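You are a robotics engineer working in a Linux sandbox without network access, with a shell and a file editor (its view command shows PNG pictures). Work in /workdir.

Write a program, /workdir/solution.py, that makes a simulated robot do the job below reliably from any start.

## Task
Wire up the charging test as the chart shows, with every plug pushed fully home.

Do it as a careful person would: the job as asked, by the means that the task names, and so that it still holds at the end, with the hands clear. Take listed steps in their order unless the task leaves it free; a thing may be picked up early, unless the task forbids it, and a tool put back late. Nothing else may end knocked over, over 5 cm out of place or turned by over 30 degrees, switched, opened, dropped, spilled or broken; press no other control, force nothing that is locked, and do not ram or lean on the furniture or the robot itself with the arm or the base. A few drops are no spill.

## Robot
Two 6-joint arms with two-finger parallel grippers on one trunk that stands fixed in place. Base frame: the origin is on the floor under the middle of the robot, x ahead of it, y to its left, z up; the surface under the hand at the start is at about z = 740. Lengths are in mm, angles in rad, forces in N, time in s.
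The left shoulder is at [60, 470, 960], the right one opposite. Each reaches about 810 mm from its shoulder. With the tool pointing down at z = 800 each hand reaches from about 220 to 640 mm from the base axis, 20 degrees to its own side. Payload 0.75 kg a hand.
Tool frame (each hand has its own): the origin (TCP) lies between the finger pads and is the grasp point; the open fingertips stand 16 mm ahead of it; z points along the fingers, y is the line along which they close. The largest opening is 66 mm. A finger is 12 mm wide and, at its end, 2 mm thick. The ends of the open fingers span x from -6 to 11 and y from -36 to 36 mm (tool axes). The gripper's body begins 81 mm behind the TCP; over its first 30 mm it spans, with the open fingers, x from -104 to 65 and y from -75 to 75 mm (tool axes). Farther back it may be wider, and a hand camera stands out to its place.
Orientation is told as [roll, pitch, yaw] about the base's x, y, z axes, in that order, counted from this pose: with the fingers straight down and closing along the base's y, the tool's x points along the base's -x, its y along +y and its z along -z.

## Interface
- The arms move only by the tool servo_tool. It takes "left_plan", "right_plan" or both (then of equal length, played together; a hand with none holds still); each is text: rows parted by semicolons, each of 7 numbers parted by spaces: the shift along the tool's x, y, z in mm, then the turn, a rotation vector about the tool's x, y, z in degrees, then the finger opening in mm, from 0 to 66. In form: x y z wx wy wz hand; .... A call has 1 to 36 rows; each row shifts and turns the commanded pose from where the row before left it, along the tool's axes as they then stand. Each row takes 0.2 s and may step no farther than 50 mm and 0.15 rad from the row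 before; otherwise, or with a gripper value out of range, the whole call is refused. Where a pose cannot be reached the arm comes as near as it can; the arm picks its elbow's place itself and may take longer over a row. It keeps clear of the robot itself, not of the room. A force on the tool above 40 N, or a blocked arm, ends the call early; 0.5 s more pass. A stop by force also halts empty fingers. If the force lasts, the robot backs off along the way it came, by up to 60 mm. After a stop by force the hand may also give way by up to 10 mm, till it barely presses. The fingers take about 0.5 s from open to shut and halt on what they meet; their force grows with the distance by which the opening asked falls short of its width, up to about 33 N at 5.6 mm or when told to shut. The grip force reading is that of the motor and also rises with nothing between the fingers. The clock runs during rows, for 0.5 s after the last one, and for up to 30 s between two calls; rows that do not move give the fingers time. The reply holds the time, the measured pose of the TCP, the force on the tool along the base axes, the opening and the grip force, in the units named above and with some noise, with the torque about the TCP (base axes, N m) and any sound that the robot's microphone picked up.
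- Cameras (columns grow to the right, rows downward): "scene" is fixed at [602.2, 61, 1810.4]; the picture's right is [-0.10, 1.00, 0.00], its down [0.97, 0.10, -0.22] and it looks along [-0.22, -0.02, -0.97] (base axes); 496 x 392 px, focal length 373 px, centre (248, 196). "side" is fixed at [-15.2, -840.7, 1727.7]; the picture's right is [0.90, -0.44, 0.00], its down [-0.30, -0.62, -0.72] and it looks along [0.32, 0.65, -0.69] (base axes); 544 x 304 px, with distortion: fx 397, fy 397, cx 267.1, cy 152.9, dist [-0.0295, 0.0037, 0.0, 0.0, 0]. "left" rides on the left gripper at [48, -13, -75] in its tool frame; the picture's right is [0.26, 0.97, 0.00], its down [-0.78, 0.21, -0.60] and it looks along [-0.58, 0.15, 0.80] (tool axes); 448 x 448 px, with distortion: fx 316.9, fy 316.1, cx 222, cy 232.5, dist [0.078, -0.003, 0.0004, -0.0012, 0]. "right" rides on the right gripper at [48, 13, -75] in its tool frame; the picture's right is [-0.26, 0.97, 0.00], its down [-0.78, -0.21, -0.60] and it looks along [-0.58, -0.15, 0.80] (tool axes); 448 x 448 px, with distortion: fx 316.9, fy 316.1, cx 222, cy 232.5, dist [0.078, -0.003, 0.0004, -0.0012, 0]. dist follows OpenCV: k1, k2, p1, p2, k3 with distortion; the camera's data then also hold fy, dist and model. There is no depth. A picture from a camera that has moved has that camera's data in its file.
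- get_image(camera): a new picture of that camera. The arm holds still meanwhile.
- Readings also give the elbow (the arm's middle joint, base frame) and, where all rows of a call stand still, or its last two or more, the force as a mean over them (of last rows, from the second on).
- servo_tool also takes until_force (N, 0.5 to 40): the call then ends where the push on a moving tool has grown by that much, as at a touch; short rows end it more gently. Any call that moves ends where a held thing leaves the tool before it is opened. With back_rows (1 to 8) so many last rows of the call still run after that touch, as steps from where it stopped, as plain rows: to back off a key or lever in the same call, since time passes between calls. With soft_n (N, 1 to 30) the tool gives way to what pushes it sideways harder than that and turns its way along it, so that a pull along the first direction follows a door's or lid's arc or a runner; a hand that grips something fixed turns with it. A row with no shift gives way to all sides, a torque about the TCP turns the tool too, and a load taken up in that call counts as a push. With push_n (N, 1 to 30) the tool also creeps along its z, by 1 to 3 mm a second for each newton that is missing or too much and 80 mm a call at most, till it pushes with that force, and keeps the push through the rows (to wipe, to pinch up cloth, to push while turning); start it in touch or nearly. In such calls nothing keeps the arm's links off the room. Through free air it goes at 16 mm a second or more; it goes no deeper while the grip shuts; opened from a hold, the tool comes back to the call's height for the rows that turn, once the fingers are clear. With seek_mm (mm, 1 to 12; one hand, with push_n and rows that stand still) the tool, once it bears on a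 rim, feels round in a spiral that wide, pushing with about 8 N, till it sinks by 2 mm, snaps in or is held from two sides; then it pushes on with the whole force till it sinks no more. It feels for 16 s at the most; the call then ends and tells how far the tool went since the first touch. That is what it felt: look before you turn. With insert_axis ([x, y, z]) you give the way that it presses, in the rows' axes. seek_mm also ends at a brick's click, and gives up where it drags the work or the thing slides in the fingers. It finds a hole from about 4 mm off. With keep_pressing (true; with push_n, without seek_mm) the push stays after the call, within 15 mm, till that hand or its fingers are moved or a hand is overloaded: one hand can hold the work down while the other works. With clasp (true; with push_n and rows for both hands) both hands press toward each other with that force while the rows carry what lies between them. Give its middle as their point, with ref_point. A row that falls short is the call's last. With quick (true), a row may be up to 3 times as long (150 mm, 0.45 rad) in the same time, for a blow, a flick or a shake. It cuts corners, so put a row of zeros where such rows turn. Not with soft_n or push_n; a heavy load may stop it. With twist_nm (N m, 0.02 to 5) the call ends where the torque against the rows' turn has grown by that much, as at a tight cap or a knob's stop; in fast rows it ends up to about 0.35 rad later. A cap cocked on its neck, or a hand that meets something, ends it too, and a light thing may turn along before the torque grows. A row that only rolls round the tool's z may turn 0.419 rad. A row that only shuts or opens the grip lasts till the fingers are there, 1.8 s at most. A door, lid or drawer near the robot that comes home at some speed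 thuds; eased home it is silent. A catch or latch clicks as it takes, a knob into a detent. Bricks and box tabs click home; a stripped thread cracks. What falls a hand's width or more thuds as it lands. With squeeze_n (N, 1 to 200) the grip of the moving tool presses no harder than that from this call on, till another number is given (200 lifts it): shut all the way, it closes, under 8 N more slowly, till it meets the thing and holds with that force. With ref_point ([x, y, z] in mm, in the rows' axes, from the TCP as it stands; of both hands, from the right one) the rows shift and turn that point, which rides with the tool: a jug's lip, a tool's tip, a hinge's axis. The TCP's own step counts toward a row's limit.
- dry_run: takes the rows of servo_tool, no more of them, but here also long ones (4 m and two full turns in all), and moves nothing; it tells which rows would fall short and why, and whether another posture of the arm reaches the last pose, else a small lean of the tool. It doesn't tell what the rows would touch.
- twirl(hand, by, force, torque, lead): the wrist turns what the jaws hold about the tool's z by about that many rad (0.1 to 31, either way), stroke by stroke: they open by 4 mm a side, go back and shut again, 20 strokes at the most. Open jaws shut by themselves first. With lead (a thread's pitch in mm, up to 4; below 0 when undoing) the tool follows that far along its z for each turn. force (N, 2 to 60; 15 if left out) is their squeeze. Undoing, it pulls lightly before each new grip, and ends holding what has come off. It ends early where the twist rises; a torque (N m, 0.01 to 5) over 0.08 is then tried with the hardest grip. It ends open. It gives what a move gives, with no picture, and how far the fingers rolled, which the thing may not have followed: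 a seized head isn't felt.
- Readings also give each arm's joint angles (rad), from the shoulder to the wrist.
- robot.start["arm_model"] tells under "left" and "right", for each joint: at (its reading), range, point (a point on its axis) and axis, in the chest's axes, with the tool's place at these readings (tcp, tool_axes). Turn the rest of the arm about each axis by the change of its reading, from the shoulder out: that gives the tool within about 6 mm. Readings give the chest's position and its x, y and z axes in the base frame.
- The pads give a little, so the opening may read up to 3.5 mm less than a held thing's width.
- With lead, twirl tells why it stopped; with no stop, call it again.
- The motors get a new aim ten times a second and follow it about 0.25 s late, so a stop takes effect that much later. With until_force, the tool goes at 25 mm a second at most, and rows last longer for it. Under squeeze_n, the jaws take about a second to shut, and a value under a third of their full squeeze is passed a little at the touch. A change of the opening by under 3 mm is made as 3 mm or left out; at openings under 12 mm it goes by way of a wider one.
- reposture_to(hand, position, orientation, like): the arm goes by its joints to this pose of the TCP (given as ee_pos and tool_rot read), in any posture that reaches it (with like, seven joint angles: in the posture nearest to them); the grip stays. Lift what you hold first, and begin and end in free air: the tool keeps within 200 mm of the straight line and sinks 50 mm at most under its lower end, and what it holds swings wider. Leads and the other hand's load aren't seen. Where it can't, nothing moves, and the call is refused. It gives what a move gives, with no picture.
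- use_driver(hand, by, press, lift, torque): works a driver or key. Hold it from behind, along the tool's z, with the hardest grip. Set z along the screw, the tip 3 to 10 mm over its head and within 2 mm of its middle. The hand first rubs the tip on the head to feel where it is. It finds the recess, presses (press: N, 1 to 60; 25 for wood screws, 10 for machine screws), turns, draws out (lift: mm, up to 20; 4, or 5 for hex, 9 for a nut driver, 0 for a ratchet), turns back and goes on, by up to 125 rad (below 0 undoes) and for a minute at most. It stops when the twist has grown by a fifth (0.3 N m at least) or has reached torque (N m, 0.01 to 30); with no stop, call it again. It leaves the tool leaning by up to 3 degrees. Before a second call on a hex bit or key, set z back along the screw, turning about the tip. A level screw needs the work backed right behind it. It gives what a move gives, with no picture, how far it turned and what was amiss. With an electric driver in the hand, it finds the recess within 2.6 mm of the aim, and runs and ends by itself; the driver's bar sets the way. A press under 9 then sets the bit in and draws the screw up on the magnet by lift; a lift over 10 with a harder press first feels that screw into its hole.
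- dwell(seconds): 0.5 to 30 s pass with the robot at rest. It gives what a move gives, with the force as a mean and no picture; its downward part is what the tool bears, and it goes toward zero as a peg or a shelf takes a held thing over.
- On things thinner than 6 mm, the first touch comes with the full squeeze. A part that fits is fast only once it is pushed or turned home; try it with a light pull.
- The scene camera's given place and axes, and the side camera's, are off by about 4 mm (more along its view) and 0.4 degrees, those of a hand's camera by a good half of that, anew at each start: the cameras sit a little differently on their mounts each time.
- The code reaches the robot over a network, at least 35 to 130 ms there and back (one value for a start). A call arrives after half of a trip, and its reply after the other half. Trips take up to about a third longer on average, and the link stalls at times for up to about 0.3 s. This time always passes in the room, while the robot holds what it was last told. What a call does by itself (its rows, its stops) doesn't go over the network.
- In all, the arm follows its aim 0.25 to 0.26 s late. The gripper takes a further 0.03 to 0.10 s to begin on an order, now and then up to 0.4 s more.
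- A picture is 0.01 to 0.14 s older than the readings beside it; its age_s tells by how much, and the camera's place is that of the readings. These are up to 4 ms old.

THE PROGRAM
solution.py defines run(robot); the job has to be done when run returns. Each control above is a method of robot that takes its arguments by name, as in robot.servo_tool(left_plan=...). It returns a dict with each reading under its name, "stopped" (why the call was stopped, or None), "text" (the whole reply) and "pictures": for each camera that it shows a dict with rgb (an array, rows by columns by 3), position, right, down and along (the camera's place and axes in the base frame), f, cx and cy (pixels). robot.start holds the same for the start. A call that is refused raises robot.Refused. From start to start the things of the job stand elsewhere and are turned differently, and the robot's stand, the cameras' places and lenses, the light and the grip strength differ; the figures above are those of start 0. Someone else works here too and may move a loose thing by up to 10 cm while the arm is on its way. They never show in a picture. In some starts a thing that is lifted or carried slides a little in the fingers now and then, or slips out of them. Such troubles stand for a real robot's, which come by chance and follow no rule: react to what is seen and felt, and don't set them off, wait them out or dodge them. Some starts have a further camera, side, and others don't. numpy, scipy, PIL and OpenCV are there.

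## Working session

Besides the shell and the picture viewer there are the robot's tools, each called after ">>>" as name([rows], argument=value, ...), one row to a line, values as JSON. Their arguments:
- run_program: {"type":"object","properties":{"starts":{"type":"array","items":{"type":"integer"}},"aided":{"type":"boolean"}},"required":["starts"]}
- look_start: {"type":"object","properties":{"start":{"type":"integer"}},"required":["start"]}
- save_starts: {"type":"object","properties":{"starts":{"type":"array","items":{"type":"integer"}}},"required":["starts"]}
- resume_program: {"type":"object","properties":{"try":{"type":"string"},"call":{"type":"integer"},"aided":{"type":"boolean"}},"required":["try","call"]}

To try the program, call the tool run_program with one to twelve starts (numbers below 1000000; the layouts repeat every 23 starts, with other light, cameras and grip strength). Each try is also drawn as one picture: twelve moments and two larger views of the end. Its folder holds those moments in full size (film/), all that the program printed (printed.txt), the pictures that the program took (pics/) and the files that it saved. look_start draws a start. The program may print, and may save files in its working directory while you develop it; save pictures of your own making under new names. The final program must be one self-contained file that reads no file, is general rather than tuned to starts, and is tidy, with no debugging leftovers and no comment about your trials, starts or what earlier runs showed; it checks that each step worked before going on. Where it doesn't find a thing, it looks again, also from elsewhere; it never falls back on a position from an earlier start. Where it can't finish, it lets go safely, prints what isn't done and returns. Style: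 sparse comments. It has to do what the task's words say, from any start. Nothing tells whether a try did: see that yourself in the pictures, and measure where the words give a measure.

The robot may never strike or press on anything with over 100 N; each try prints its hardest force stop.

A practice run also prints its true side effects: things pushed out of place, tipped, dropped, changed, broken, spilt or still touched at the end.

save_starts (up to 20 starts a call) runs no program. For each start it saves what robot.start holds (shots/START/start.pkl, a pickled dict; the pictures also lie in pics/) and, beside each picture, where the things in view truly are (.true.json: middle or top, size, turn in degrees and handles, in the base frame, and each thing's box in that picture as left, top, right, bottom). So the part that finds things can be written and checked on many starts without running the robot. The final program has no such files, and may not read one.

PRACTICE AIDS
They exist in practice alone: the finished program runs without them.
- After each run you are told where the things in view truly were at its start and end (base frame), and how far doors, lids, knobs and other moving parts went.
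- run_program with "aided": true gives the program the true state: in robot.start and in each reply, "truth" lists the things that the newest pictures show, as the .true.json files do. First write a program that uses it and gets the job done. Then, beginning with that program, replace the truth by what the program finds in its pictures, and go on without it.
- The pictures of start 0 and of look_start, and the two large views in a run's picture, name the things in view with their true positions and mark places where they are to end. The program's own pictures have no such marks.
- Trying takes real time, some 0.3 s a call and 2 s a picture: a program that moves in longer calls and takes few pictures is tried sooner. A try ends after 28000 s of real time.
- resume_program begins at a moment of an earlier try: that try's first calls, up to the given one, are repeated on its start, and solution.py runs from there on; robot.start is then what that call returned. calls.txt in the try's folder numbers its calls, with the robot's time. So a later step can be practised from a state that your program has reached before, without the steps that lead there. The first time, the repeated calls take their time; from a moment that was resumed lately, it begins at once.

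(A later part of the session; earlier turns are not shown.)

```bash
cd /workdir; cat src/c_arm.py
```

```text
# ---------------------------------------------------------------- the robot

BENCH_Z, CRUISE, OPEN = 740.0, 135.0, 66.0
BODY = np.array(list(itertools.product(np.linspace(-104, 65, 7), np.linspace(-75, 75, 9), (-81, -111))))
FINGER_HULL = np.array([a + (b - a) * u for solid in finger_solids(0.4)
                        for a, b in itertools.combinations(solid, 2) for u in (0, 0.25, 0.5, 0.75)])


def raised(pose):
    return at_height(pose, max(pose[0][2], CRUISE))


class Linkage:
    """Kinematics of one arm in the base frame: two links and a ball wrist."""
    JOINTS = [0, 1, 3, 4, 5, 6]

    def __init__(self, model, chest):
        at, points, axes, self.limits = (np.array(model[k])[self.JOINTS] for k in ("at", "point", "axis", "range"))
        self.shoulder, self.spin = chest + points[1], np.sign(axes[0, 2])
        self.axes = np.array([self.spin * EZ, EY, EY, self.spin * EZ, EY, self.spin * EZ])
        self.links = np.zeros((6, 3))
        self.links[1] = (points[2] - points[1]) @ turn(self.spin * at[0]) @ rod(EY * at[1]) * [1, 0, 1]
        self.links[[2, 4], 2] = norm(points[4] - points[2]), norm(model["tcp"] - points[4])

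    def unfold(self, q):
        p, R, points, axes = self.shoulder, np.eye(3), [], []
        for axis, link, angle in zip(self.axes, self.links, q):
            points.append(p)
            axes.append(R @ axis)
            R = R @ rod(axis * angle)
            p = p + R @ link
        return (p, R), np.array(points), np.array(axes)

    def forward(self, q):
        return self.unfold(q)[0]

    def levers(self, q):
        pose, points, axes = self.unfold(q)
        return np.cross(axes, pose[0] - points)

    def weight(self, q):
        """A measure of the torque that the arm's own weight puts on each joint."""
        (_, R), points, axes = self.unfold(q)
        masses = np.array([points[1:3].mean(0), points[[2, 4]].mean(0), points[4] + 80 * R[:, 2]])
        borne = np.arange(3) >= np.array([0, 0, 1, 2, 2, 2])[:, None]
        return (np.cross(axes[:, None], masses - points[:, None])[..., 2] * borne) @ [1, 1, 1.5] / 1000

    def postures(self, pose):
        """The joint angles that reach the pose, with the wrist bent either way."""
        upper, fore, hand = norm(self.links[[1, 2, 4]])
        w = pose[0] - hand * pose[1][:, 2] - self.shoulder
        bend = math.atan2(self.links[1, 0], self.links[1, 2])
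        elbow = math.acos(np.clip((w @ w - upper ** 2 - fore ** 2) / (2 * upper * fore), -1, 1))
        swing = math.atan2(w[1], w[0])
        dip = math.atan2(norm(w[:2]), w[2]) - math.atan2(fore * math.sin(elbow), upper + fore * math.cos(elbow))
        M = (turn(swing) @ rod(EY * (dip + elbow))).T @ pose[1]
        q = np.array([swing, dip - bend, elbow + bend, math.atan2(M[1, 2], M[0, 2]),
                      math.acos(np.clip(M[2, 2], -1, 1)), math.atan2(M[2, 1], -M[2, 0])])
        q[[0, 3, 5]] *= self.spin
        return [q, wrap(q * [1, 1, 1, 1, -1, 1] + [0, 0, 0, math.pi, 0, math.pi])]

    def room(self, q):
        """How far a posture is from joint limits, a stretched elbow and a straight wrist."""
        return min((q - self.limits[:, 0]).min(), (self.limits[:, 1] - q).min(), q[2] - 0.35, abs(q[4]) - 0.04)


class Arm:
    """Moves one arm along true poses, leading each joint by its friction."""
    # per joint: sag by weight, friction without and by weight, and the scatter of where it stops
    SAG, PLAY, LOADED, SCATTER = np.array([[0, 17.8, 17.7, 79, 35, 0], [4.7, 2.6, 5.5, 3, 1.4, 5.9],
                                           [0, 9.4, 6.2, 5, 23, 0], [3.8, 2.8, 5.2, 9.4, 3.4, 10.7]]) / 1000
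    STIFFNESS = np.array([80.0, 225.0, 225.0, 47.0, 78.0, 10.0])

    def __init__(self, cell, name, start):
        self.cell, self.name, self.side = cell, name, 1 if name == "left" else -1
        self.links, self.q = Linkage(start["arm_model"][name], np.array(start["chest position"])), np.zeros(6)
        self.read(start)
        self.opening = min(self.width, OPEN)
        self.restart()
        self.backdrop = View(start["pictures"][name])
        self.mount = self.nominal_mount = chain(inverse(self.links.forward(self.q)), self.backdrop.pose)

    def find_camera(self, view):
        """Fits the camera's mount to the open fingers; returns by how much that corrects it.

        The dark fingers stand out best where each pixel is the brightest of several pictures.
        """
        self.backdrop.soft = np.maximum(self.backdrop.soft, view.soft)
        before, (mount, share) = self.mount, find_mount(self.backdrop, self.nominal_mount, self.width)
        log("mount", self.name, "%.2f" % share, show(gap(mount, before)))  #D
        if share < 0.7:
            return math.inf
        self.mount = mount
        return norm(placed(PINCH, inverse(mount)) - placed(PINCH, inverse(before)))

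    def read(self, reply):
        get = lambda key: np.array(reply[f"{self.name}_{key}"], float)
        pose = get("ee_pos"), Rotation.from_euler("xyz", get("tool_rot")).as_matrix() @ TOOL_DOWN
        angles = get("joint angles")[Linkage.JOINTS]
        before, self.q = self.q, min(self.links.postures(pose), key=lambda q: norm(q - angles))
        self.width, self.force = float(get("width")), get("contact_force")
        return np.abs(self.q - before).max()

    def restart(self, aim=None):
        """Takes up the robot's commanded posture: the given one, or else the one it has sagged from."""
        self.aim = self.q + self.SAG * self.links.weight(self.q) if aim is None else aim
        self.load, self.bias, self.doubt = np.zeros(6), np.zeros(6), np.full(6, 0.008 if aim is None else 0.0015) ** 2

    def friction(self, q):
        """The middle and half the width of the band in which a joint's aim may lie without moving it."""
        weight = self.links.weight(q)
        return q + self.bias + self.SAG * weight, self.PLAY + self.LOADED * np.abs(weight)

    def pose(self):
        return self.cell.belief.tool(self, self.q)

    def postures(self, pose):
        return self.cell.belief.postures(self, pose)

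    def give(self):
        """How the tool yields to a force along x, per mm along x."""
        levers = self.links.levers(self.q) @ self.cell.belief.bench()[1]
        way = levers.T @ (levers[:, 0] / self.STIFFNESS)
        return way / way[0]

    def line(self, poses, step=35.0, q=None):
        """Joint angles along straight lines through the poses."""
        q = self.q if q is None else q
        here, path = self.cell.belief.tool(self, q), []
        for pose in poses:
            d = gap(pose, here)
            count = max(1, math.ceil(max(norm(d[:3]) / step, norm(d[3:]) / 0.11)))
            for i in range(1, count + 1):
                q = q + wrap(self.postures(nudged(here, d * i / count))[int(q[4] < 0)] - q)
                path.append(q)
            here = pose
        return path

    def ease(self, poses, q=None):
        """The least room that the joints have on the straight way through the poses."""
        path = [self.q if q is None else q, *self.line(poses, 25.0, q)]
        return min(*map(self.links.room, path[1:]), (0.9 - np.abs(np.diff(path, axis=0)).max()) / 2)

    def move(self, *poses, step=35.0, rest=0, push=0.0, ramp=0, learn=True):
        """Follows the poses. Over ramp more rows the tool builds up a push in N along x, or first drops it."""
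        start, path = self.q, self.line(poses, step)
        load = self.links.levers(path[-1]) @ self.cell.belief.bench()[1][:, 0] * push / self.STIFFNESS / 1000
        middle, play = self.friction(start)
        last, lead, way, aims = start, np.clip((self.aim - self.load - middle) / play, -1, 1), np.zeros(6), []
        loads = list(np.linspace(self.load, load, ramp + 1)[1:])
        rows = [(q, self.load) for q in path] + [(path[-1], a) for a in loads] if push else \
            [(start, a) for a in loads] + [(q, load) for q in path]
        for q, extra in rows:
            moving = np.abs(q - last) > 0.0003
            way, last = np.where(moving, np.sign(q - last), way), np.where(moving, q, last)
            middle, play = self.friction(q)
            aims.append(middle + play * np.where(way, way, lead) + extra)
        free, self.load = learn and not (push or self.load.any()), rows[-1][1]
        reply = self.send(aims, rest)
        if free and not reply["stopped"] and norm(self.force) < 14:
            self.learn(way, self.q - start)
        return reply

    def learn(self, way, travel):
        """Follows the lasting part of what the joints fall short by; a wide gap means that the robot cut the move short."""
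        if np.abs(self.aim - self.q).max() > 0.11:
            log("RESYNC", self.aim - self.q)  #D
            return self.restart()
        middle, play = self.friction(self.q)
        error = self.aim - middle - way * play
        telling = (way * travel > 0.001) | (way * error > 0)
        self.doubt += 0.002 ** 2 * min(np.abs(travel).max() + 0.05, 1)
        self.doubt += telling * np.maximum(error ** 2 - 9 * (self.doubt + self.SCATTER ** 2), 0)
        gain = telling * self.doubt / (self.doubt + self.SCATTER ** 2)
        self.bias, self.doubt = np.clip(self.bias + gain * error, -0.08, 0.08), self.doubt * (1 - gain)

    def send(self, aims, rest=0):
        """Plays joint aims as rows of tool steps."""
        here, rows = self.links.forward(self.aim), []
        for aim in aims:
            goal = self.links.forward(aim)
            d = gap(goal, here)
            count = max(1, math.ceil(max(norm(d[:3]) / 48, norm(d[3:]) / 0.14)))
            for i in range(count):
                R = nudged(here, d * i / count)[1]
                rows.append([*(R.T @ d[:3] / count), *np.degrees(R.T @ d[3:] / count), self.opening])
            here, self.aim = goal, aim
        rows += [[0] * 6 + [self.opening]] * rest
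        for i in range(0, len(rows), 36):
            plan = "; ".join(" ".join(f"{v:.3f}" for v in row) for row in rows[i:i + 36])
            reply = self.cell.call("servo_tool", **{self.name + "_plan": plan})
            if reply["stopped"]:
                self.restart()
                break
        return reply

    def swing(self, q, splits=2):
        """Goes to a posture joint by joint through free air, in shorter hops if need be."""
        position, R = self.links.forward(q)
        try:
            reply = self.cell.call("reposture_to", hand=self.name, position=position.tolist(), like=np.insert(q, 2, 0).tolist(),
                                   orientation=Rotation.from_matrix(R @ TOOL_DOWN).as_euler("xyz").tolist())
            self.restart(None if reply["stopped"] else q)
        except self.cell.robot.Refused:
            log("REFUSED", splits, self.q, q)  #D
            if not splits:
                raise Trouble("the arm finds no way to change its posture")
            halfway = (self.q + q) / 2
            halfway[4] = math.copysign(max(abs(halfway[4]), 0.3), halfway[4])
            self.swing(halfway, splits - 1)
            self.swing(q, splits - 1)

    def travel(self, pose, q=None):
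        """Goes over everything on the bench to a pose, arriving in posture q."""
        way = [raised(self.pose()), raised(pose)]
        q = max(self.postures(way[1]), key=self.links.room) if q is None else q
        if self.ease(way) > 0.08 and norm(self.line(way)[-1] - q) < 0.2:
            return self.move(*way, pose, step=45, rest=1)
        if self.pose()[0][2] < CRUISE - 10:
            self.move(way[0])
        self.swing(q)
        return self.move(pose, rest=1)

    def park(self):
        pose = chain(inverse(self.cell.belief.bench()), (np.array([290, 400 * self.side, BENCH_Z + 220]), lean(0)))
        if norm(pose[0] - self.pose()[0]) > 40:
            self.opening = OPEN
            self.travel(pose, self.postures(pose)[0])

    def grip(self, opening):
        self.opening = opening
        return self.send([], 2)

    def settle(self, pose, point=PINCH, within=0.5, tries=5, axes=(1, 1, 1)):
        """Corrects the pose till the given point of the tool is close to its place."""
        for left in range(tries, -1, -1):
            here = self.pose()
            miss = norm((pose[0] + pose[1] @ point - here[0] - here[1] @ point) * axes)
            if (miss < within and norm(gap(pose, here)[3:]) < 0.025) or not left:
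                return miss
            self.move(pose)


class Belief:
    """Kalman filter for the bench, the phones, and each arm's joint offsets, camera mount and flex."""
    ROW, PHONE = slice(0, 4), slice(4, 13)
    OFFSET = {"left": slice(13, 19), "right": slice(31, 37)}
    MOUNT = {"left": slice(19, 25), "right": slice(37, 43)}
    FLEX = {"left": slice(25, 31), "right": slice(43, 49)}
    FLEXING = spread(0.45, 0.2)

    def __init__(self, row):
        arm = np.r_[np.radians([1.2, 0.8, 0.8, 3, 2, 3]), spread(0.3, 0.25), self.FLEXING]
        self.x = np.r_[row, np.zeros(45)]
        self.doubt = np.diag(np.r_[10, 10, 3, 0.02, np.tile([3, 1, 0.01], 3), arm, arm] ** 2)

    def bench(self, x=None):
        x = self.x if x is None else x
        return x[:3], turn(x[3])

    def phones(self):
        return self.x[self.PHONE].reshape(3, 3)

    def solids(self):
        solids = SOLIDS.copy()
        solids[3:, :, 0] += self.phones()[:, :1]
        return solids

    def socket(self, name):
        _, y, part = SOCKETS[name]
        dx, dy, yaw = self.phones()[part - 1] if part else np.zeros(3)
        return np.array([dx, y + dy, SOCKET_Z - (0.2 if part else 0)]), turn(yaw)

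    def tool(self, arm, q, x=None):
        x = self.x if x is None else x
        pose = nudged(arm.links.forward(q + x[self.OFFSET[arm.name]]), x[self.FLEX[arm.name]])
        return chain(inverse(self.bench(x)), pose)

    def postures(self, arm, pose):
        true = arm.links.postures(nudged(chain(self.bench(), pose), -self.x[self.FLEX[arm.name]]))
        return [q - self.x[self.OFFSET[arm.name]] for q in true]

    def mount(self, arm, x=None):
        return nudged(arm.mount, (self.x if x is None else x)[self.MOUNT[arm.name]])

    def camera(self, arm, x=None):
        return chain(self.tool(arm, arm.q, x), self.mount(arm, x))

    def travelled(self, arm, angle):
        """What a picture told about the arm's flex fades as the arm moves on."""
        i, keep = self.FLEX[arm.name], math.exp(-angle / 0.15)
        self.x[i] *= keep
        self.doubt[i] *= keep
        self.doubt[:, i] *= keep
        self.doubt[i, i] += np.diag(self.FLEXING ** 2) * (1 - keep ** 2)

    def loosen(self, part, sigma):
        i = 1 + 3 * part + np.arange(3)
        self.doubt[i, i] += np.square(sigma)

    def motion(self, view, arm):
        """How the camera's pose follows the state."""
        view.pose = self.camera(arm)
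        J = np.zeros((6, len(self.x)))
        for i in np.r_[self.ROW, self.OFFSET[arm.name], self.MOUNT[arm.name], self.FLEX[arm.name]]:
            J[:, i] = gap(self.camera(arm, self.x + np.eye(len(self.x))[i] * 1e-4), view.pose) / 1e-4
        return J

    def slopes(self, view, motion, points, parts):
        """How the pixels of landmarks follow the state: points by picture axes by state."""
        pull = view.slopes(points)
        J = np.concatenate([-pull, np.cross(pull, (points - view.pose[0])[:, None])], 2) @ motion
        for part, y in enumerate(PHONES.values(), 1):
            i, j = parts == part, 1 + 3 * part
            swing = np.cross(EZ, points[i] - EY * y - [*self.phones()[part - 1, :2], 0])
            J[i, :, j:j + 2] = pull[i, :, :2]
            J[i, :, j + 2] = np.einsum("nkj,nj->nk", pull[i], swing)
        return J

    def visible(self, view):
        points, tangents = MARKS.placed(self.phones())
        uv, normals = view.edges(points, tangents)
        ray = view.pose[0] - points
        ok = view.shows(uv) & ((unit(ray) * MARKS.facing).sum(1) > 0.12) & (-ray @ view.pose[1][:, 2] > 20)
        size = view.focal[0] / norm(ray)
        ok &= (size > 0.75) | (MARKS.part > 0) | (MARKS.weight < 1) | (MARKS.step.sum(1) > 0)
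        i = np.flatnonzero(ok)
        i = i[~hidden(points[i], view.pose[0], self.solids())]
        return i, points[i], uv[i], normals[i]

    def follow_phones(self, view):
        """Looks for each phone along its cradle; tells whether one has slid."""
        field, i, slid = view.gradients(), self.visible(view)[0], False
        points, tangents = MARKS.placed(self.phones())
        for part in (1, 2, 3):
            own = i[MARKS.part[i] == part]
            shifts, scores = np.arange(-45, 3, 0.5) - self.phones()[part - 1, 0], []
            if len(own) < 40:
                continue
            for shift in np.r_[0, shifts]:
                uv, normals = view.edges(points[own] + EX * shift, tangents[own])
                seen = [view.sample(uv[None], field[..., k:k + 3])[0] * normals[:, k // 3, None] for k in (0, 3)]
                scores.append((sum(seen) * MARKS.step[own]).sum(1) @ (np.abs(tangents[own, 1]) * view.shows(uv)))
            shift = shifts[np.argmax(scores[1:])]
            if abs(shift) > 1.5 and max(scores) > max(1.3 * scores[0], 0.12 * len(own)):
                self.x[1 + 3 * part] += shift
                self.loosen(part, [1.5, 0.5, 0.005])
                log("PHONE", part, len(own), shift, scores[0], max(scores))  #D
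                slid = True
        return slid

    def absorb(self, view, arm):
        """Fits the landmarks to a picture; returns the share of them that was found."""
        first, prior = self.x.copy(), np.linalg.inv(self.doubt)
        motion = self.motion(view, arm)

        def update(J, error, weight):
            H = J.T @ (J * weight[:, None]) + prior
            return H, np.linalg.solve(H, J.T @ (weight * error) - prior @ (self.x - first))

        i, points, uv, normals = self.visible(view)
        if len(i) < 20:
            return 0.0
        J = self.slopes(view, motion, points, MARKS.part[i])
        blur = np.sqrt(np.median(np.einsum("nkj,nkj->nk", J @ self.doubt, J).max(1)))
        if blur > 3:
            wide = blur > 8
            goal = view.slide(uv, normals, MARKS.step[i], int(min(3 * blur + 8, 70)),
                              np.radians([-7.5, -5, -2.5, 0, 2.5, 5, 7.5] if wide else [0]),
                              (0.92, 0.96, 1, 1.04, 1.08) if wide else (1,))
            self.x = self.x + update(J.reshape(2 * len(i), -1), (goal - uv).ravel(), np.full(2 * len(i), 1 / len(i)))[1]
        share = 0.0
        for reach in (7, 5, 4, 3, 2, 2, 1.5) if blur > 3 else (4, 3, 2, 1.5):
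            motion = self.motion(view, arm)
            i, points, uv, normals = self.visible(view)
            if len(i) < 20:
                share = 0.0
                break
            offset, weight = view.seek(uv, normals, MARKS.step[i], reach)
            J = np.einsum("nk,nkj->nj", normals, self.slopes(view, motion, points, MARKS.part[i]))
            error, trust = offset, MARKS.weight[i] * weight * min(3, 250 / len(i))
            for _ in range(3):
                H, d = update(J, offset, robust(trust, error, reach))
                error = offset - J @ d
            self.x = self.x + d
            share = float(((np.abs(error) < 0.8) & (weight > 0.2)).mean())
        if share < 0.7: log("absorb", arm.name, "n", len(i), "blur %.1f share %.2f" % (blur, share))  #D
        if share > 0.45:
            self.doubt = np.linalg.inv(H)
        else:
            self.x = first
        view.pose = self.camera(arm)
        view.marks = i  #D
        return share


class Cell:
    """The robot with what is known about its surroundings."""

    def __init__(self, robot):
        self.robot, self.belief = robot, Belief([0, 0, BENCH_Z, 0])
        self.arms = {name: Arm(self, name, robot.start) for name in HANDS}
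        self.active, self.seated, self.snaps, self.pops = None, set(), 0, 0

    def call(self, tool, **arguments):
        reply = getattr(self.robot, tool)(**arguments)
        if "left_ee_pos" in reply:
            for arm in self.arms.values():
                self.belief.travelled(arm, arm.read(reply))
        heard = " ".join(line for line in reply["text"].splitlines() if line.startswith("heard"))
        self.snaps += "snap" in heard
        self.pops += "pop" in heard
        record(self, tool, arguments, reply)  #D
        return reply

    def picture(self, camera):
        return View(self.call("get_image", camera=camera)["pictures"][camera])

    def frame(self, arm, view):
        """Gives a hand's picture its pose and hides the fingers."""
        view.pose = self.belief.mount(arm)
        for solid in finger_solids(arm.width):
            view.cover(solid, 4)
        view.pose = self.belief.camera(arm)
        return view

    def absorb(self, view, arm):
        """Refines the calibration with a hand's picture, if it shows the devices."""
        share = self.belief.absorb(view, arm)
        if share > 0.45 and self.belief.follow_phones(view):
            share = self.belief.absorb(view, arm)
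        return share

    def look(self, arm):
        view = self.frame(arm, self.picture(arm.name))
        self.absorb(view, arm)
        return view

    def take_turn(self, arm):
        self.active = arm
        for other in self.arms.values():
            if other is not arm:
                other.park()

    def plug_in(self, socket):
        kind = SOCKETS[socket][0]
        return Plug(kind, chain(self.belief.socket(socket), (-EX * PLUGS[kind][0][0], np.eye(3))), socket=socket)

    def solids(self, without=None):
        """Boxes around the devices and the plugs that sit in them."""
        return np.array([*self.belief.solids(), *(self.plug_in(s).solid() for s in self.seated if s != without)])

    def clear(self, arm, pose, opening, without=None):
        """Whether the open hand keeps off the bench, the devices and the robot's deck."""
        fingers = placed(FINGER_HULL + np.sign(FINGER_HULL) * EY * opening / 2, pose)
        body, read = placed(BODY, pose), arm.links.forward(arm.postures(pose)[0])
        neck, heel, wrist = placed(np.array([-115 * EZ, BODY[0] * [1, 0, 1], -arm.links.links[4]]), read)
        off_robot = neck[0] > 258 and (heel[0] > 185 or heel[2] > 835) and norm((wrist - arm.links.shoulder)[:2]) > 150
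        return off_robot and body[:, 2].min() > 5 and not within(np.r_[body, fingers], self.solids(without), 2.0).any()
```

```bash
cd /workdir; cat src/d_find.py
```

```text
# ---------------------------------------------------------------- finding things

def find_row(view, floor):
    """How well the coloured devices match a picture, and the bench's place (x, y, z, yaw) in the base frame."""
    cell, (red, green, blue) = 4.0, np.moveaxis(view.soft, 2, 0)
    red, blue = (c / np.median(c / (green + 1)) for c in (red, blue))
    tints = {"red": red - 2 * green + np.minimum(blue, green), "green": green - np.maximum(red, blue),
             "yellow": np.minimum(red, green) - blue - np.abs(red - green), "blue": blue - 0.5 * (red + green)}
    level = np.maximum(np.maximum(red, green), blue) + 25
    xs, ys = np.arange(0, 1100, cell), np.arange(-1000, 1000, cell)
    uv = view.project(np.stack([*np.meshgrid(xs, ys, indexing="ij"), np.full((len(xs), len(ys)), floor + 45)], -1))
    maps = {k: np.clip(view.sample(uv, (t / level).astype(np.float32)) / 0.15 - 0.3, 0, 1) * view.shows(uv)
            for k, t in tints.items()}
    tops = [(k, 74, y, 74, 36) for k, y in PHONES.items()] + [("blue", 42, -218, 42, 42)]
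    best = (-np.inf, None)
    for yaw in np.radians(np.arange(-30, 31, 2.0)):
        local = np.stack(np.meshgrid(np.arange(-90, 91), np.arange(-110, 111), indexing="ij"), -1) * cell
        local, total = local @ turn(yaw)[:2, :2], 0
        for colour, x, y, a, b in tops:
            out = (np.abs(local - [x, y]) - [a, b]).max(-1)
            rim, around = (out < 0) & (out > -9), (out > 5) & (out < 18)
            kernel = (rim / rim.sum() - around / around.sum()).astype(np.float32)
            total = total + cv2.filter2D(maps[colour], -1, kernel, borderType=cv2.BORDER_CONSTANT) / len(tops)
        i, j = np.unravel_index(total.argmax(), total.shape)
        if total[i, j] > best[0]:
            best = float(total[i, j]), np.array([xs[i], ys[j], floor, yaw])
    return best


def sharpness(view, points):
    """Pixels per mm on the bench in the worst direction, less for a slanting look."""
    J = view.slopes(points)[..., :2]
    squares, area = (J * J).sum((-1, -2)) / 2, J[..., 0, 0] * J[..., 1, 1] - J[..., 0, 1] * J[..., 1, 0]
    least = np.sqrt(np.maximum(squares - np.sqrt(np.maximum(squares ** 2 - area ** 2, 0)), 0))
    return least * unit(view.pose[0] - points)[..., 2] * view.shows(view.project(points))


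def choose_stations(cell, height):
    """Few hand poses whose pictures together show the bench in front of the devices: (arm, pose, y in view)."""
    cells = np.array([[x, y, 0.0] for x in range(-290, 10, 20) for y in range(-480, 461, 20)] +
                     [[x, y + d, SOCKET_Z] for _, y, _ in SOCKETS.values() for x in (-35, -15, 5) for d in (-15, 0, 15)] * 2)
    options = []
    for arm in cell.arms.values():
        view = cell.frame(arm, View(cell.robot.start["pictures"][arm.name]))
        view.free = cv2.erode(view.free, np.ones((21, 21), np.uint8), borderValue=0)
        for x, y, tilt, yaw in itertools.product((-280, -220, -160, -100), range(-120, 481, 40), (-20, -8, 4, 16),
                                                 np.radians([0, -30, -60, -90])):
            pose = np.array([x, y * arm.side, height]), lean(tilt, yaw * arm.side)
            if arm.links.room(arm.postures(pose)[0]) > 0.2:
                view.pose = chain(pose, cell.belief.mount(arm))
                options.append((arm, pose, np.sqrt(np.clip((sharpness(view, cells) - 0.35) / 0.45, 0, 1))))
    gains, chosen = np.array([option[2] for option in options]), []

    def best(others):
        return int(np.maximum(gains, gains[others].max(0, initial=0)).sum(1).argmax())

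    while len(chosen) < 10 and gains[chosen].max(0, initial=0).mean() < 0.99:
        chosen.append(best(chosen))
        for i in 2 * list(range(len(chosen))):
            chosen[i] = best(chosen[:i] + chosen[i + 1:])
    log("stations", len(options), [(options[i][0].name, options[i][1][0]) for i in chosen], gains[chosen].max(0).mean())  #D
    stations = [(*options[i][:2], cells[gains[i] > 0.9, 1].mean()) for i in chosen]
    return sorted(stations, key=lambda s: (s[0].name, s[1][0][1] * s[0].side))


class Layer:
    """One picture laid flat on the bench, a cell per mm: how orange, how dark and how sharply seen."""
    CORNER, EXTENT = np.array([-360.0, -560.0]), (400, 1120)

    def __init__(self, view, solids):
        cells = np.dstack([np.moveaxis(np.indices(self.EXTENT), 0, -1) + self.CORNER, np.full(self.EXTENT, 3.0)])
        uv, coarse, self.view = view.project(cells), cells[2::4, 2::4], view
        behind = hidden(coarse.reshape(-1, 3), view.pose[0], solids + [[-3] * 3, [3] * 3]) | within(coarse.reshape(-1, 3), solids, 3)
        maps = np.dstack([sharpness(view, coarse), behind.reshape(coarse.shape[:2])])
        sharp, behind = np.moveaxis(cv2.resize(maps, self.EXTENT[::-1]), 2, 0)
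        seen = view.shows(uv) & (behind < 0.5)
        self.quality = cv2.GaussianBlur(sharp, (0, 0), 6).astype(np.float32) * seen
        flat = view.sample(uv, view.soft)
        bare = flat[seen & (cells[..., 0] > -250)]
        white = np.median(bare, 0) + 1 if len(bare) else np.ones(3, np.float32)
        view.soft, flat = view.soft * white.mean() / white, flat * white.mean() / white
        grey = np.where(seen, flat.max(2), 0)
        around = cv2.morphologyEx(grey, cv2.MORPH_CLOSE, np.ones((25, 25), np.uint8))
        self.orange = np.clip(orange(flat) / (flat[..., 0] + 20) / 0.28 - 0.2, 0, 1) * seen
        off_bench = np.clip(3 - 4 * around / white.mean(), 0, 0.6)
        self.dark = np.clip((around - grey) / (around + white.mean()) / 0.25 - 0.3, off_bench, 1) * seen * (1 - self.orange)
        self.flat = flat  #D

    @classmethod
    def index(cls, points):
        i = np.clip((points[..., :2] - cls.CORNER).round().astype(int), 0, np.array(cls.EXTENT) - 1)
        return i[..., 0], i[..., 1]

    def behind(self, points):
        """The cells that lie behind these points as the camera sees them."""
        eye = self.view.pose[0]
        return self.index(points + (points - eye) * (points[..., 2:] - 3) / (eye[2] - points[..., 2:]))

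    def strangers(self, plug):
        """A map that is 1 where something other than this plug and its cord shows, 0 where nothing does, else NaN."""
        own = np.zeros(self.EXTENT, np.uint8)
        body, cord = (np.array(self.behind(points), np.int32).T[:, ::-1].copy()
                      for points in (plug_corners(plug.kind, plug.pose, 1.2), plug.cord[:45]))
        cv2.fillConvexPoly(own, cv2.convexHull(body), 1)
        cv2.polylines(own, [cord], False, 1, 7)
        cv2.polylines(own, [cord[:4]], False, 1, 10)
        nose = self.behind(placed(np.array([plug.half * EX, (plug.half + plug.nose) * EX]), plug.pose))
        cv2.polylines(own, [np.array(nose, np.int32).T[:, ::-1].copy()], False, 1, round(2 * plug.half[1]))
        shows = np.maximum(self.orange * (1 if plug.kind == "round" else 1 - own), (self.dark - 0.33) * (1 - own))
        shows = cv2.dilate((shows > 0.3).astype(np.float32), np.ones((3, 3), np.uint8))
        return np.where((self.quality < 0.3) | (own > shows), np.nan, shows)


class Plug:
    def __init__(self, kind, pose, score=1.0, socket=None):
        self.kind, self.pose, self.score, self.socket = kind, pose, score, socket
        self.cord = self.mate = None
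        self.half, _, self.nose = PLUGS[kind]

    def tail(self):
        return self.pose[0] - self.pose[1][:, 0] * self.half[0]

    def upright(self):
        return self.kind == "round" or abs(self.pose[1][2, 2]) > 0.7

    def level(self):
        return self.pose[0], turn(heading(self.pose[1]))

    def across(self):
        return 2 * self.half[1 if self.upright() else 2]

    def widest(self):
        """What the fingers may find between them; the black plug can stand on an edge."""
        return 2 * np.abs(self.level()[1][:, 1] @ self.pose[1]) @ self.half if self.kind == "round" else self.across()

    def near(self, other):
        alike = (self.kind == "round") == (other.kind == "round")
        return alike and norm(self.pose[0] - other.pose[0]) < 8 and self.pose[1][:, 0] @ other.pose[1][:, 0] > 0.8

    def solid(self):
        return np.array([self.pose[0] - self.half, self.pose[0] + self.half])

    def curl(self):
        """The angle by which the cord turns to the left on its way from this plug."""
        dx, dy, _ = np.diff(self.cord, axis=0).T
        return wrap(np.diff(np.arctan2(dy, dx))).sum()


def contrast(view, kind, pose):
    """How well a plug's outline parts its colour from the surroundings, from 0 to 1."""
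    uv, normals = view.edges(*plug_outline(view, kind, pose))
    ok, size = view.shows(uv), view.focal[0] / norm(pose[0] - view.pose[0])
    if ok.mean() < 0.4:
        return 0.0
    inner, outer, far = (view.sample((uv + normals * d)[None, ok], view.soft)[0]
                         for d in (0.8 + 0.5 * size, -0.8 - 0.5 * size, -2 - 3 * size))
    if kind == "round":
        core = view.sample(view.project(placed(np.mgrid[-13:13:3, -2:3:2, 0:1].reshape(3, -1).T, pose))[None], view.soft)[0]
        filled = np.clip(4 - 5 * np.percentile(core.mean(1), 80) / np.percentile(far.mean(1) + 1, 70), 0, 1)
        step = np.minimum((outer.mean(1) - inner.mean(1)) / (0.45 * np.median(far) + 5), filled)
    else:
        step = (orange(inner) / (inner[:, 0] + 20) - np.maximum(orange(outer) / (outer[:, 0] + 20), 0)) / 0.22
    return float(np.clip(step, 0, 1).mean())


def identify(view, kind, place, yaw, slack, search):
    """The plug of a kind that best explains the picture at a place, lying flat or as its cord may have tipped it."""
    found, R = [], np.kron(np.eye(2), turn(yaw))
    doubt = R @ np.diag(spread([slack, slack, 0.6], [2, 0.8, 8]) ** 2) @ R.T
    for tipped in [0 * EX, 45 * EX, -17 * EY] if kind == "round" else [0 * EX, 90 * EX]:
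        rest = turn(yaw) @ rod(np.radians(tipped))
        pose = np.r_[place[:2], np.abs(rest[2]) @ PLUGS[kind][0]], rest
        pose, _, share = fit_plug(view, kind, pose, doubt, (5, 4, 3, 2, 2) if search else (3, 2, 2), search)
        score = contrast(view, kind, pose) * (1 - 0.1 * tipped.any())
        found.append((score + share * (kind == "round"), Plug(kind, pose, score)))
    return max(found, key=lambda option: option[0])[1]


def cheapest_pairs(costs, count, missing):
    """The cheapest choice of count pairs (row, column) in which no index occurs twice."""
    @functools.lru_cache(None)
    def solve(free, left):
        if not left or len(free) < 2:
            return missing * left, ()
        options = [solve(free[1:], left)]
        for j in free[1:]:
            pair = min((free[0], j), (j, free[0]), key=lambda p: costs[p])
            if costs[pair] < missing:
                total, rest = solve(tuple(k for k in free[1:] if k != j), left - 1)
                options.append((total + costs[pair], (pair, *rest)))
        return min(options)

    return solve(tuple(range(len(costs))), count)


class Survey:
    """The loose plugs on the bench and the cords between them, from pictures taken above it."""
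    LENGTH, STEP = 296.0, 3.0

    def __init__(self, layers):
        self.layers, self.quality = layers, np.array([layer.quality for layer in layers])
        self.colours = {False: np.array([layer.orange for layer in layers]), True: np.array([layer.dark for layer in layers])}
        best = self.quality.argmax(0)[None]
        self.mosaic = {black: np.take_along_axis(maps, best, 0)[0] for black, maps in self.colours.items()}
        self.clutter = np.maximum(*self.mosaic.values())

    def blobs(self, black):
        """Places and headings of things shaped like a plug with a cord at one end."""
        grid = np.moveaxis(np.indices((81, 81)), 0, -1) - 40.0
        best, yaws = np.zeros((2, *Layer.EXTENT), np.float32)
        for side, yaw in itertools.product((8,) if black else (11, 8), np.radians(np.arange(0, 360, 10))):
            x, y = np.moveaxis(grid @ turn(yaw)[:2, :2], 2, 0)
            y = np.abs(y)
            zones = [(1.0, (np.abs(x) < 13) & (y < side - 4)), (-0.6, (np.abs(x) < 13) & (y > side) & (y < side + 4)),
                     (0.15, (x < -17) & (x > -30) & (y < 1.5)), (-0.25, (x < -18) & (x > -26) & (y > 5) & (y < 9)),
                     (-0.3 - 0.35 * black, (x > 17 + 10 * black) & (x < 23 + 17 * black) & (y < 4))]
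            score = cv2.filter2D(self.mosaic[black], -1, sum(w * z / z.sum() for w, z in zones).astype(np.float32))
            yaws[score > best], best = yaw, np.maximum(best, score)
        best[:, Layer.index(EY * BENCH_EDGE)[1]:] = 0
        best[:Layer.index(EX * BENCH_FRONT)[0] * black] = best[Layer.index(0 * EX)[0]:] = 0
        peaks = np.argwhere((best > 0.55) & (best == cv2.dilate(best, np.ones((17, 17), np.uint8))))
        peaks = sorted(map(tuple, peaks), key=lambda p: -best[p])[:18]
        return [(p + Layer.CORNER, float(yaws[p])) for p in peaks]

    def candidates(self, kinds, closer):
        """For each thing that may be a plug, what it would be as either end of a lead; closer looks overrule."""
        found, black = [], "round" in kinds
        for place, yaw in self.blobs(black):
            cells = Layer.index(place + oval(0, 0, 16, 16))
            best, *others = sorted(self.layers, key=lambda layer: -layer.quality[cells].min() - layer.quality[cells].mean())
            ends = [identify(best.view, kind, place, yaw, 2 + 2 * black, 6 * black) for kind in kinds[black:]]
            if black and ends[0].score > 0.45 and others and others[0].quality[cells].min() > 0.35:
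                again = identify(others[0].view, "round", ends[0].pose[0], heading(ends[0].pose[1]), 3, 4)
                ends[0].score = min(ends[0].score, again.score + 0.3)
            ends *= 1 + black
            if max(end.score for end in ends) > 0.45 and all(norm(ends[0].pose[0] - other[0].pose[0]) > 9 for other in found):
                found.append([next((seen for was, seen in closer if was.kind == end.kind and was.near(end)), end) for end in ends])
            log("   candidate", place, round(math.degrees(yaw)), [(round(p.score, 2), p.upright()) for p in ends])  #D
        return found

    def cord_at(self, points, z, black):
        """How much the pictures speak for a cord at these places and this height."""
        eyes = np.array([layer.view.pose[0] for layer in self.layers])[:, None]
        flat = points + (points - eyes[..., :2]) * (z - 3) / (eyes[..., 2:] - z)
        cells = np.arange(len(eyes))[:, None], *Layer.index(flat)
        weight = self.quality[cells] ** 8
        return ((self.colours[black][cells] * weight).sum(0) + 0.6e-5) / (weight.sum(0) + 1e-5)

    def trace(self, plug, ends):
        """The best smooth cord of the right length from a plug to each of the ends: its cost and its points."""
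        bends = np.radians([-24, -16, -10, -5, 0, 5, 10, 16, 24])
        place, way, cost = plug.tail()[None, :2], np.array([heading(plug.pose[1]) + math.pi]), np.zeros(1)
        rise, trail, best = plug.pose[0][2] - 4, [], []
        for length in np.arange(self.STEP, self.LENGTH + 40, self.STEP):
            z = 3 + rise * math.cos(min(length / 130, 1) * math.pi / 2) ** 2
            way = (way[:, None] + bends).ravel()
            place = np.repeat(place, len(bends), 0) + self.STEP * np.c_[np.cos(way), np.sin(way)]
            cost = (cost[:, None] + 5 * bends ** 2).ravel()
            order = np.argsort(cost)
            cell = np.c_[place / 1.5, way / 0.17][order].round().astype(int) @ [1000000, 1000, 1]
            keep = order[np.unique(cell, return_index=True)[1]]
            cost[keep] += 2 * (1 - self.cord_at(place[keep], z, plug.kind == "round")) ** 2
            keep = keep[np.argsort(cost[keep])[:1500]]
            keep = keep[cost[keep] < cost[keep[0]] + 16]
            place, way, cost = place[keep], way[keep], cost[keep]
            trail.append((place, z, keep // len(bends)))
            short = (length - self.LENGTH + 0.25 * rise) / (8 if plug.socket else 4)
            if len(trail) == 45:
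                best = [(min(50 + cost[0], 70), len(trail), 0)] * len(ends)
            for i, end in enumerate(ends if length > 200 else ()):
                total = cost + (norm(place - end.tail()[:2]) / 2.5) ** 2 + (wrap(way - heading(end.pose[1])) / 0.3) ** 2
                best[i] = min(best[i], (total.min() + 8 * math.log(1 + short ** 2 / 8), len(trail), total.argmin()))
        cords = []
        for _, count, i in best:
            points = []
            for places, z, parents in trail[count - 1::-1]:
                points.append([*places[i], z])
                i = parents[i]
            cords.append(np.array([plug.tail(), *points[::-1]]))
        return [option[0] for option in best], cords

    def leads(self, kinds, count, seated, memory):
        """Pairs the plugs up by their cords and by what is remembered; gives (end, end, margin) for each lead.

        A plug whose other end is not found gets a stand-in of score 0 where its cord is lost.
        """
        ends = [[plug if plug.kind == kind else None for kind in kinds] for plug in seated] + self.candidates(kinds, memory.closer)
        plugs = [max(filter(None, options), key=lambda plug: plug.score) for options in ends]
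        traces = [self.trace(plug, plugs) for plug in plugs]
        cords = np.array([trace[0] for trace in traces]).reshape(len(plugs), len(plugs))
        cords[:, :len(seated)] = cords[:len(seated)].T - 40
        cords[:len(seated)] = cords[:, :len(seated)].T
        costs, doubts = np.full(cords.shape, np.inf), memory.doubts(plugs)
        for i, j in itertools.permutations(range(len(ends)), 2):
            a, b = ends[i][0], ends[j][1]
            if a and b and not (a.socket and b.socket) and norm(a.tail() - b.tail()) < self.LENGTH:
                costs[i, j] = (cords[i, j] + cords[j, i]) / 2 + 30 * (2 - a.score - b.score) + doubts[i, j]
        total, chosen = cheapest_pairs(costs, count, 75)
        leads = []
        for i, j in chosen:
            others, a, b = costs.copy(), ends[i][0], ends[j][1]
            others[i, j] = others[j, i] = np.inf
            a.cord, b.cord = traces[i][1][j], traces[j][1][i]
            a.mate, b.mate = b, a
            for end in (a, b):
                if end.socket and len(end.cord) > 60:
                    end.mate.cord = end.cord[::-1]
            leads.append((a, b, cheapest_pairs(others, count, 75)[0] - total))
            log("  lead", *[(p.socket or p.pose[0][:2].round(), round(math.degrees(heading(p.pose[1]))), round(p.score, 2)) for p in (a, b)], "cost %.0f margin %.0f" % (costs[i, j], leads[-1][2]))  #D
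        singles = [i for i, plug in enumerate(plugs) if i not in itertools.chain(*chosen) and plug.score > 0.6]
        for i in sorted(singles, key=lambda i: -plugs[i].score)[:max(count - len(leads), sum(i < len(seated) for i in singles))]:
            plug, first = plugs[i], plugs[i] is ends[i][0]
            plug.cord, plug.mate = traces[i][1][i], Plug(kinds[first], (traces[i][1][i][-1], np.eye(3)), 0.0)
            plug.mate.cord, plug.mate.mate = plug.cord[::-1], plug
            leads.append((plug, plug.mate, 0) if first else (plug.mate, plug, 0))
            log("  single", plug.kind, plug.socket or plug.pose[0][:2].round(), round(plug.score, 2))  #D
        sketch(self, leads)  #D
        return leads

    def litter(self, plug, hoisted):
        """A map of the area in square mm of other plugs and cords near each cell, once this plug is taken away."""
        clutter, lines = self.clutter.copy(), [(plug.cord[:None if hoisted else 30], 7)]
        lines += [(np.array([end.tail(), 2 * end.pose[0] - end.tail()]), 19) for end in (plug, plug.mate)[:1 + hoisted]]
        for line, width in lines:
            cv2.polylines(clutter, [np.array(Layer.index(line), np.int32).T[:, ::-1].copy()], False, 0, width)
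        return cv2.GaussianBlur(clutter, (0, 0), 20) * 2 * math.pi * 20 ** 2


class Memory:
    """What earlier surveys, closer looks and the robot's own moves tell about the leads."""

    def __init__(self):
        self.leads, self.closer, self.laid = [], [], {}

    def keep(self, found):
        sure = [(a, b) for a, b, margin in found if margin > 8]
        self.leads = sure + [old for old in self.leads if not any(a.near(b) for a in old for b in itertools.chain(*sure))]

    def doubts(self, plugs):
        """What speaks against each two of these plugs being the ends of one lead."""
        doubts = np.zeros((len(plugs), len(plugs)))
        for old in self.leads:
            places = [np.array([plug.near(end) for plug in plugs]) for end in old]
            if all(map(any, places)):
                doubts += np.array([0, 10, -8])[sum(place | place[:, None] for place in places)]
        for (i, first), (j, other) in itertools.permutations(enumerate(plugs), 2):
            if first.socket in self.laid:
                doubts[[i, j], [j, i]] -= 20 * math.exp(-(norm(other.pose[0] - self.laid[first.socket]) / 35) ** 2)
        return doubts


class Surroundings:
    """The space near a plug that other plugs and cords may take up: what no picture shows to be empty."""

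    def __init__(self, survey, plug, seated):
        points = np.mgrid[-130:131:2, -130:131:2, 2:56:2].reshape(3, -1).T + at_height(plug.pose, 0)[0]
        aloft = sum((norm(points - other.tail()) < 170 for other in seated), np.zeros(len(points)))
        points = points[(points[:, 0] < -3) & ((points[:, 2] < 11) | (aloft > 0))]
        shown = np.zeros(len(points), bool)
        for layer in sorted(survey.layers, key=lambda layer: -layer.quality[Layer.index(plug.pose[0])]):
            state = layer.strangers(plug)[layer.behind(points)]
            points, shown = points[state != 0], (shown | (state == 1))[state != 0]
        stub = np.mgrid[-45:31:2, -2:3:2, -4:3:2].reshape(3, -1).T
        self.points = np.vstack([points[shown], *(other.tail() + stub for other in seated)])
        self.weights = 0.025 + 0.04 * ((self.points[:, 0] > -75) & (self.points[:, 2] > 15))

    def in_jaws(self, tool, width, opening):
        """About how many mm of cord the fingers would meet as they come in along their axis and shut."""
        x, y, z = placed(self.points, inverse(tool)).T
        depth, y = PINCH[2] - z, np.abs(y)
        swept = (depth > -2) & (depth < 55) & (np.abs(x - PINCH[0] + 0.085 * depth) < 6 + 0.29 * depth)
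        between = (y < width / 2 - 2) & (depth >= 8)
        return self.weights @ ((swept & (y < opening / 2 + 2.5 + 0.435 * depth)) * (1 + 1.5 * between))

    def over(self, plug, pose):
        """About how many mm of cord lie over a plug that is to be lifted from this pose."""
        x, y, z = placed(self.points, inverse(pose)).T
        return self.weights @ ((x > -plug.half[0] - 8) & (x < plug.half[0] + plug.nose + 3) & (np.abs(y) < plug.half[1] + 3) & (z > 0))
```

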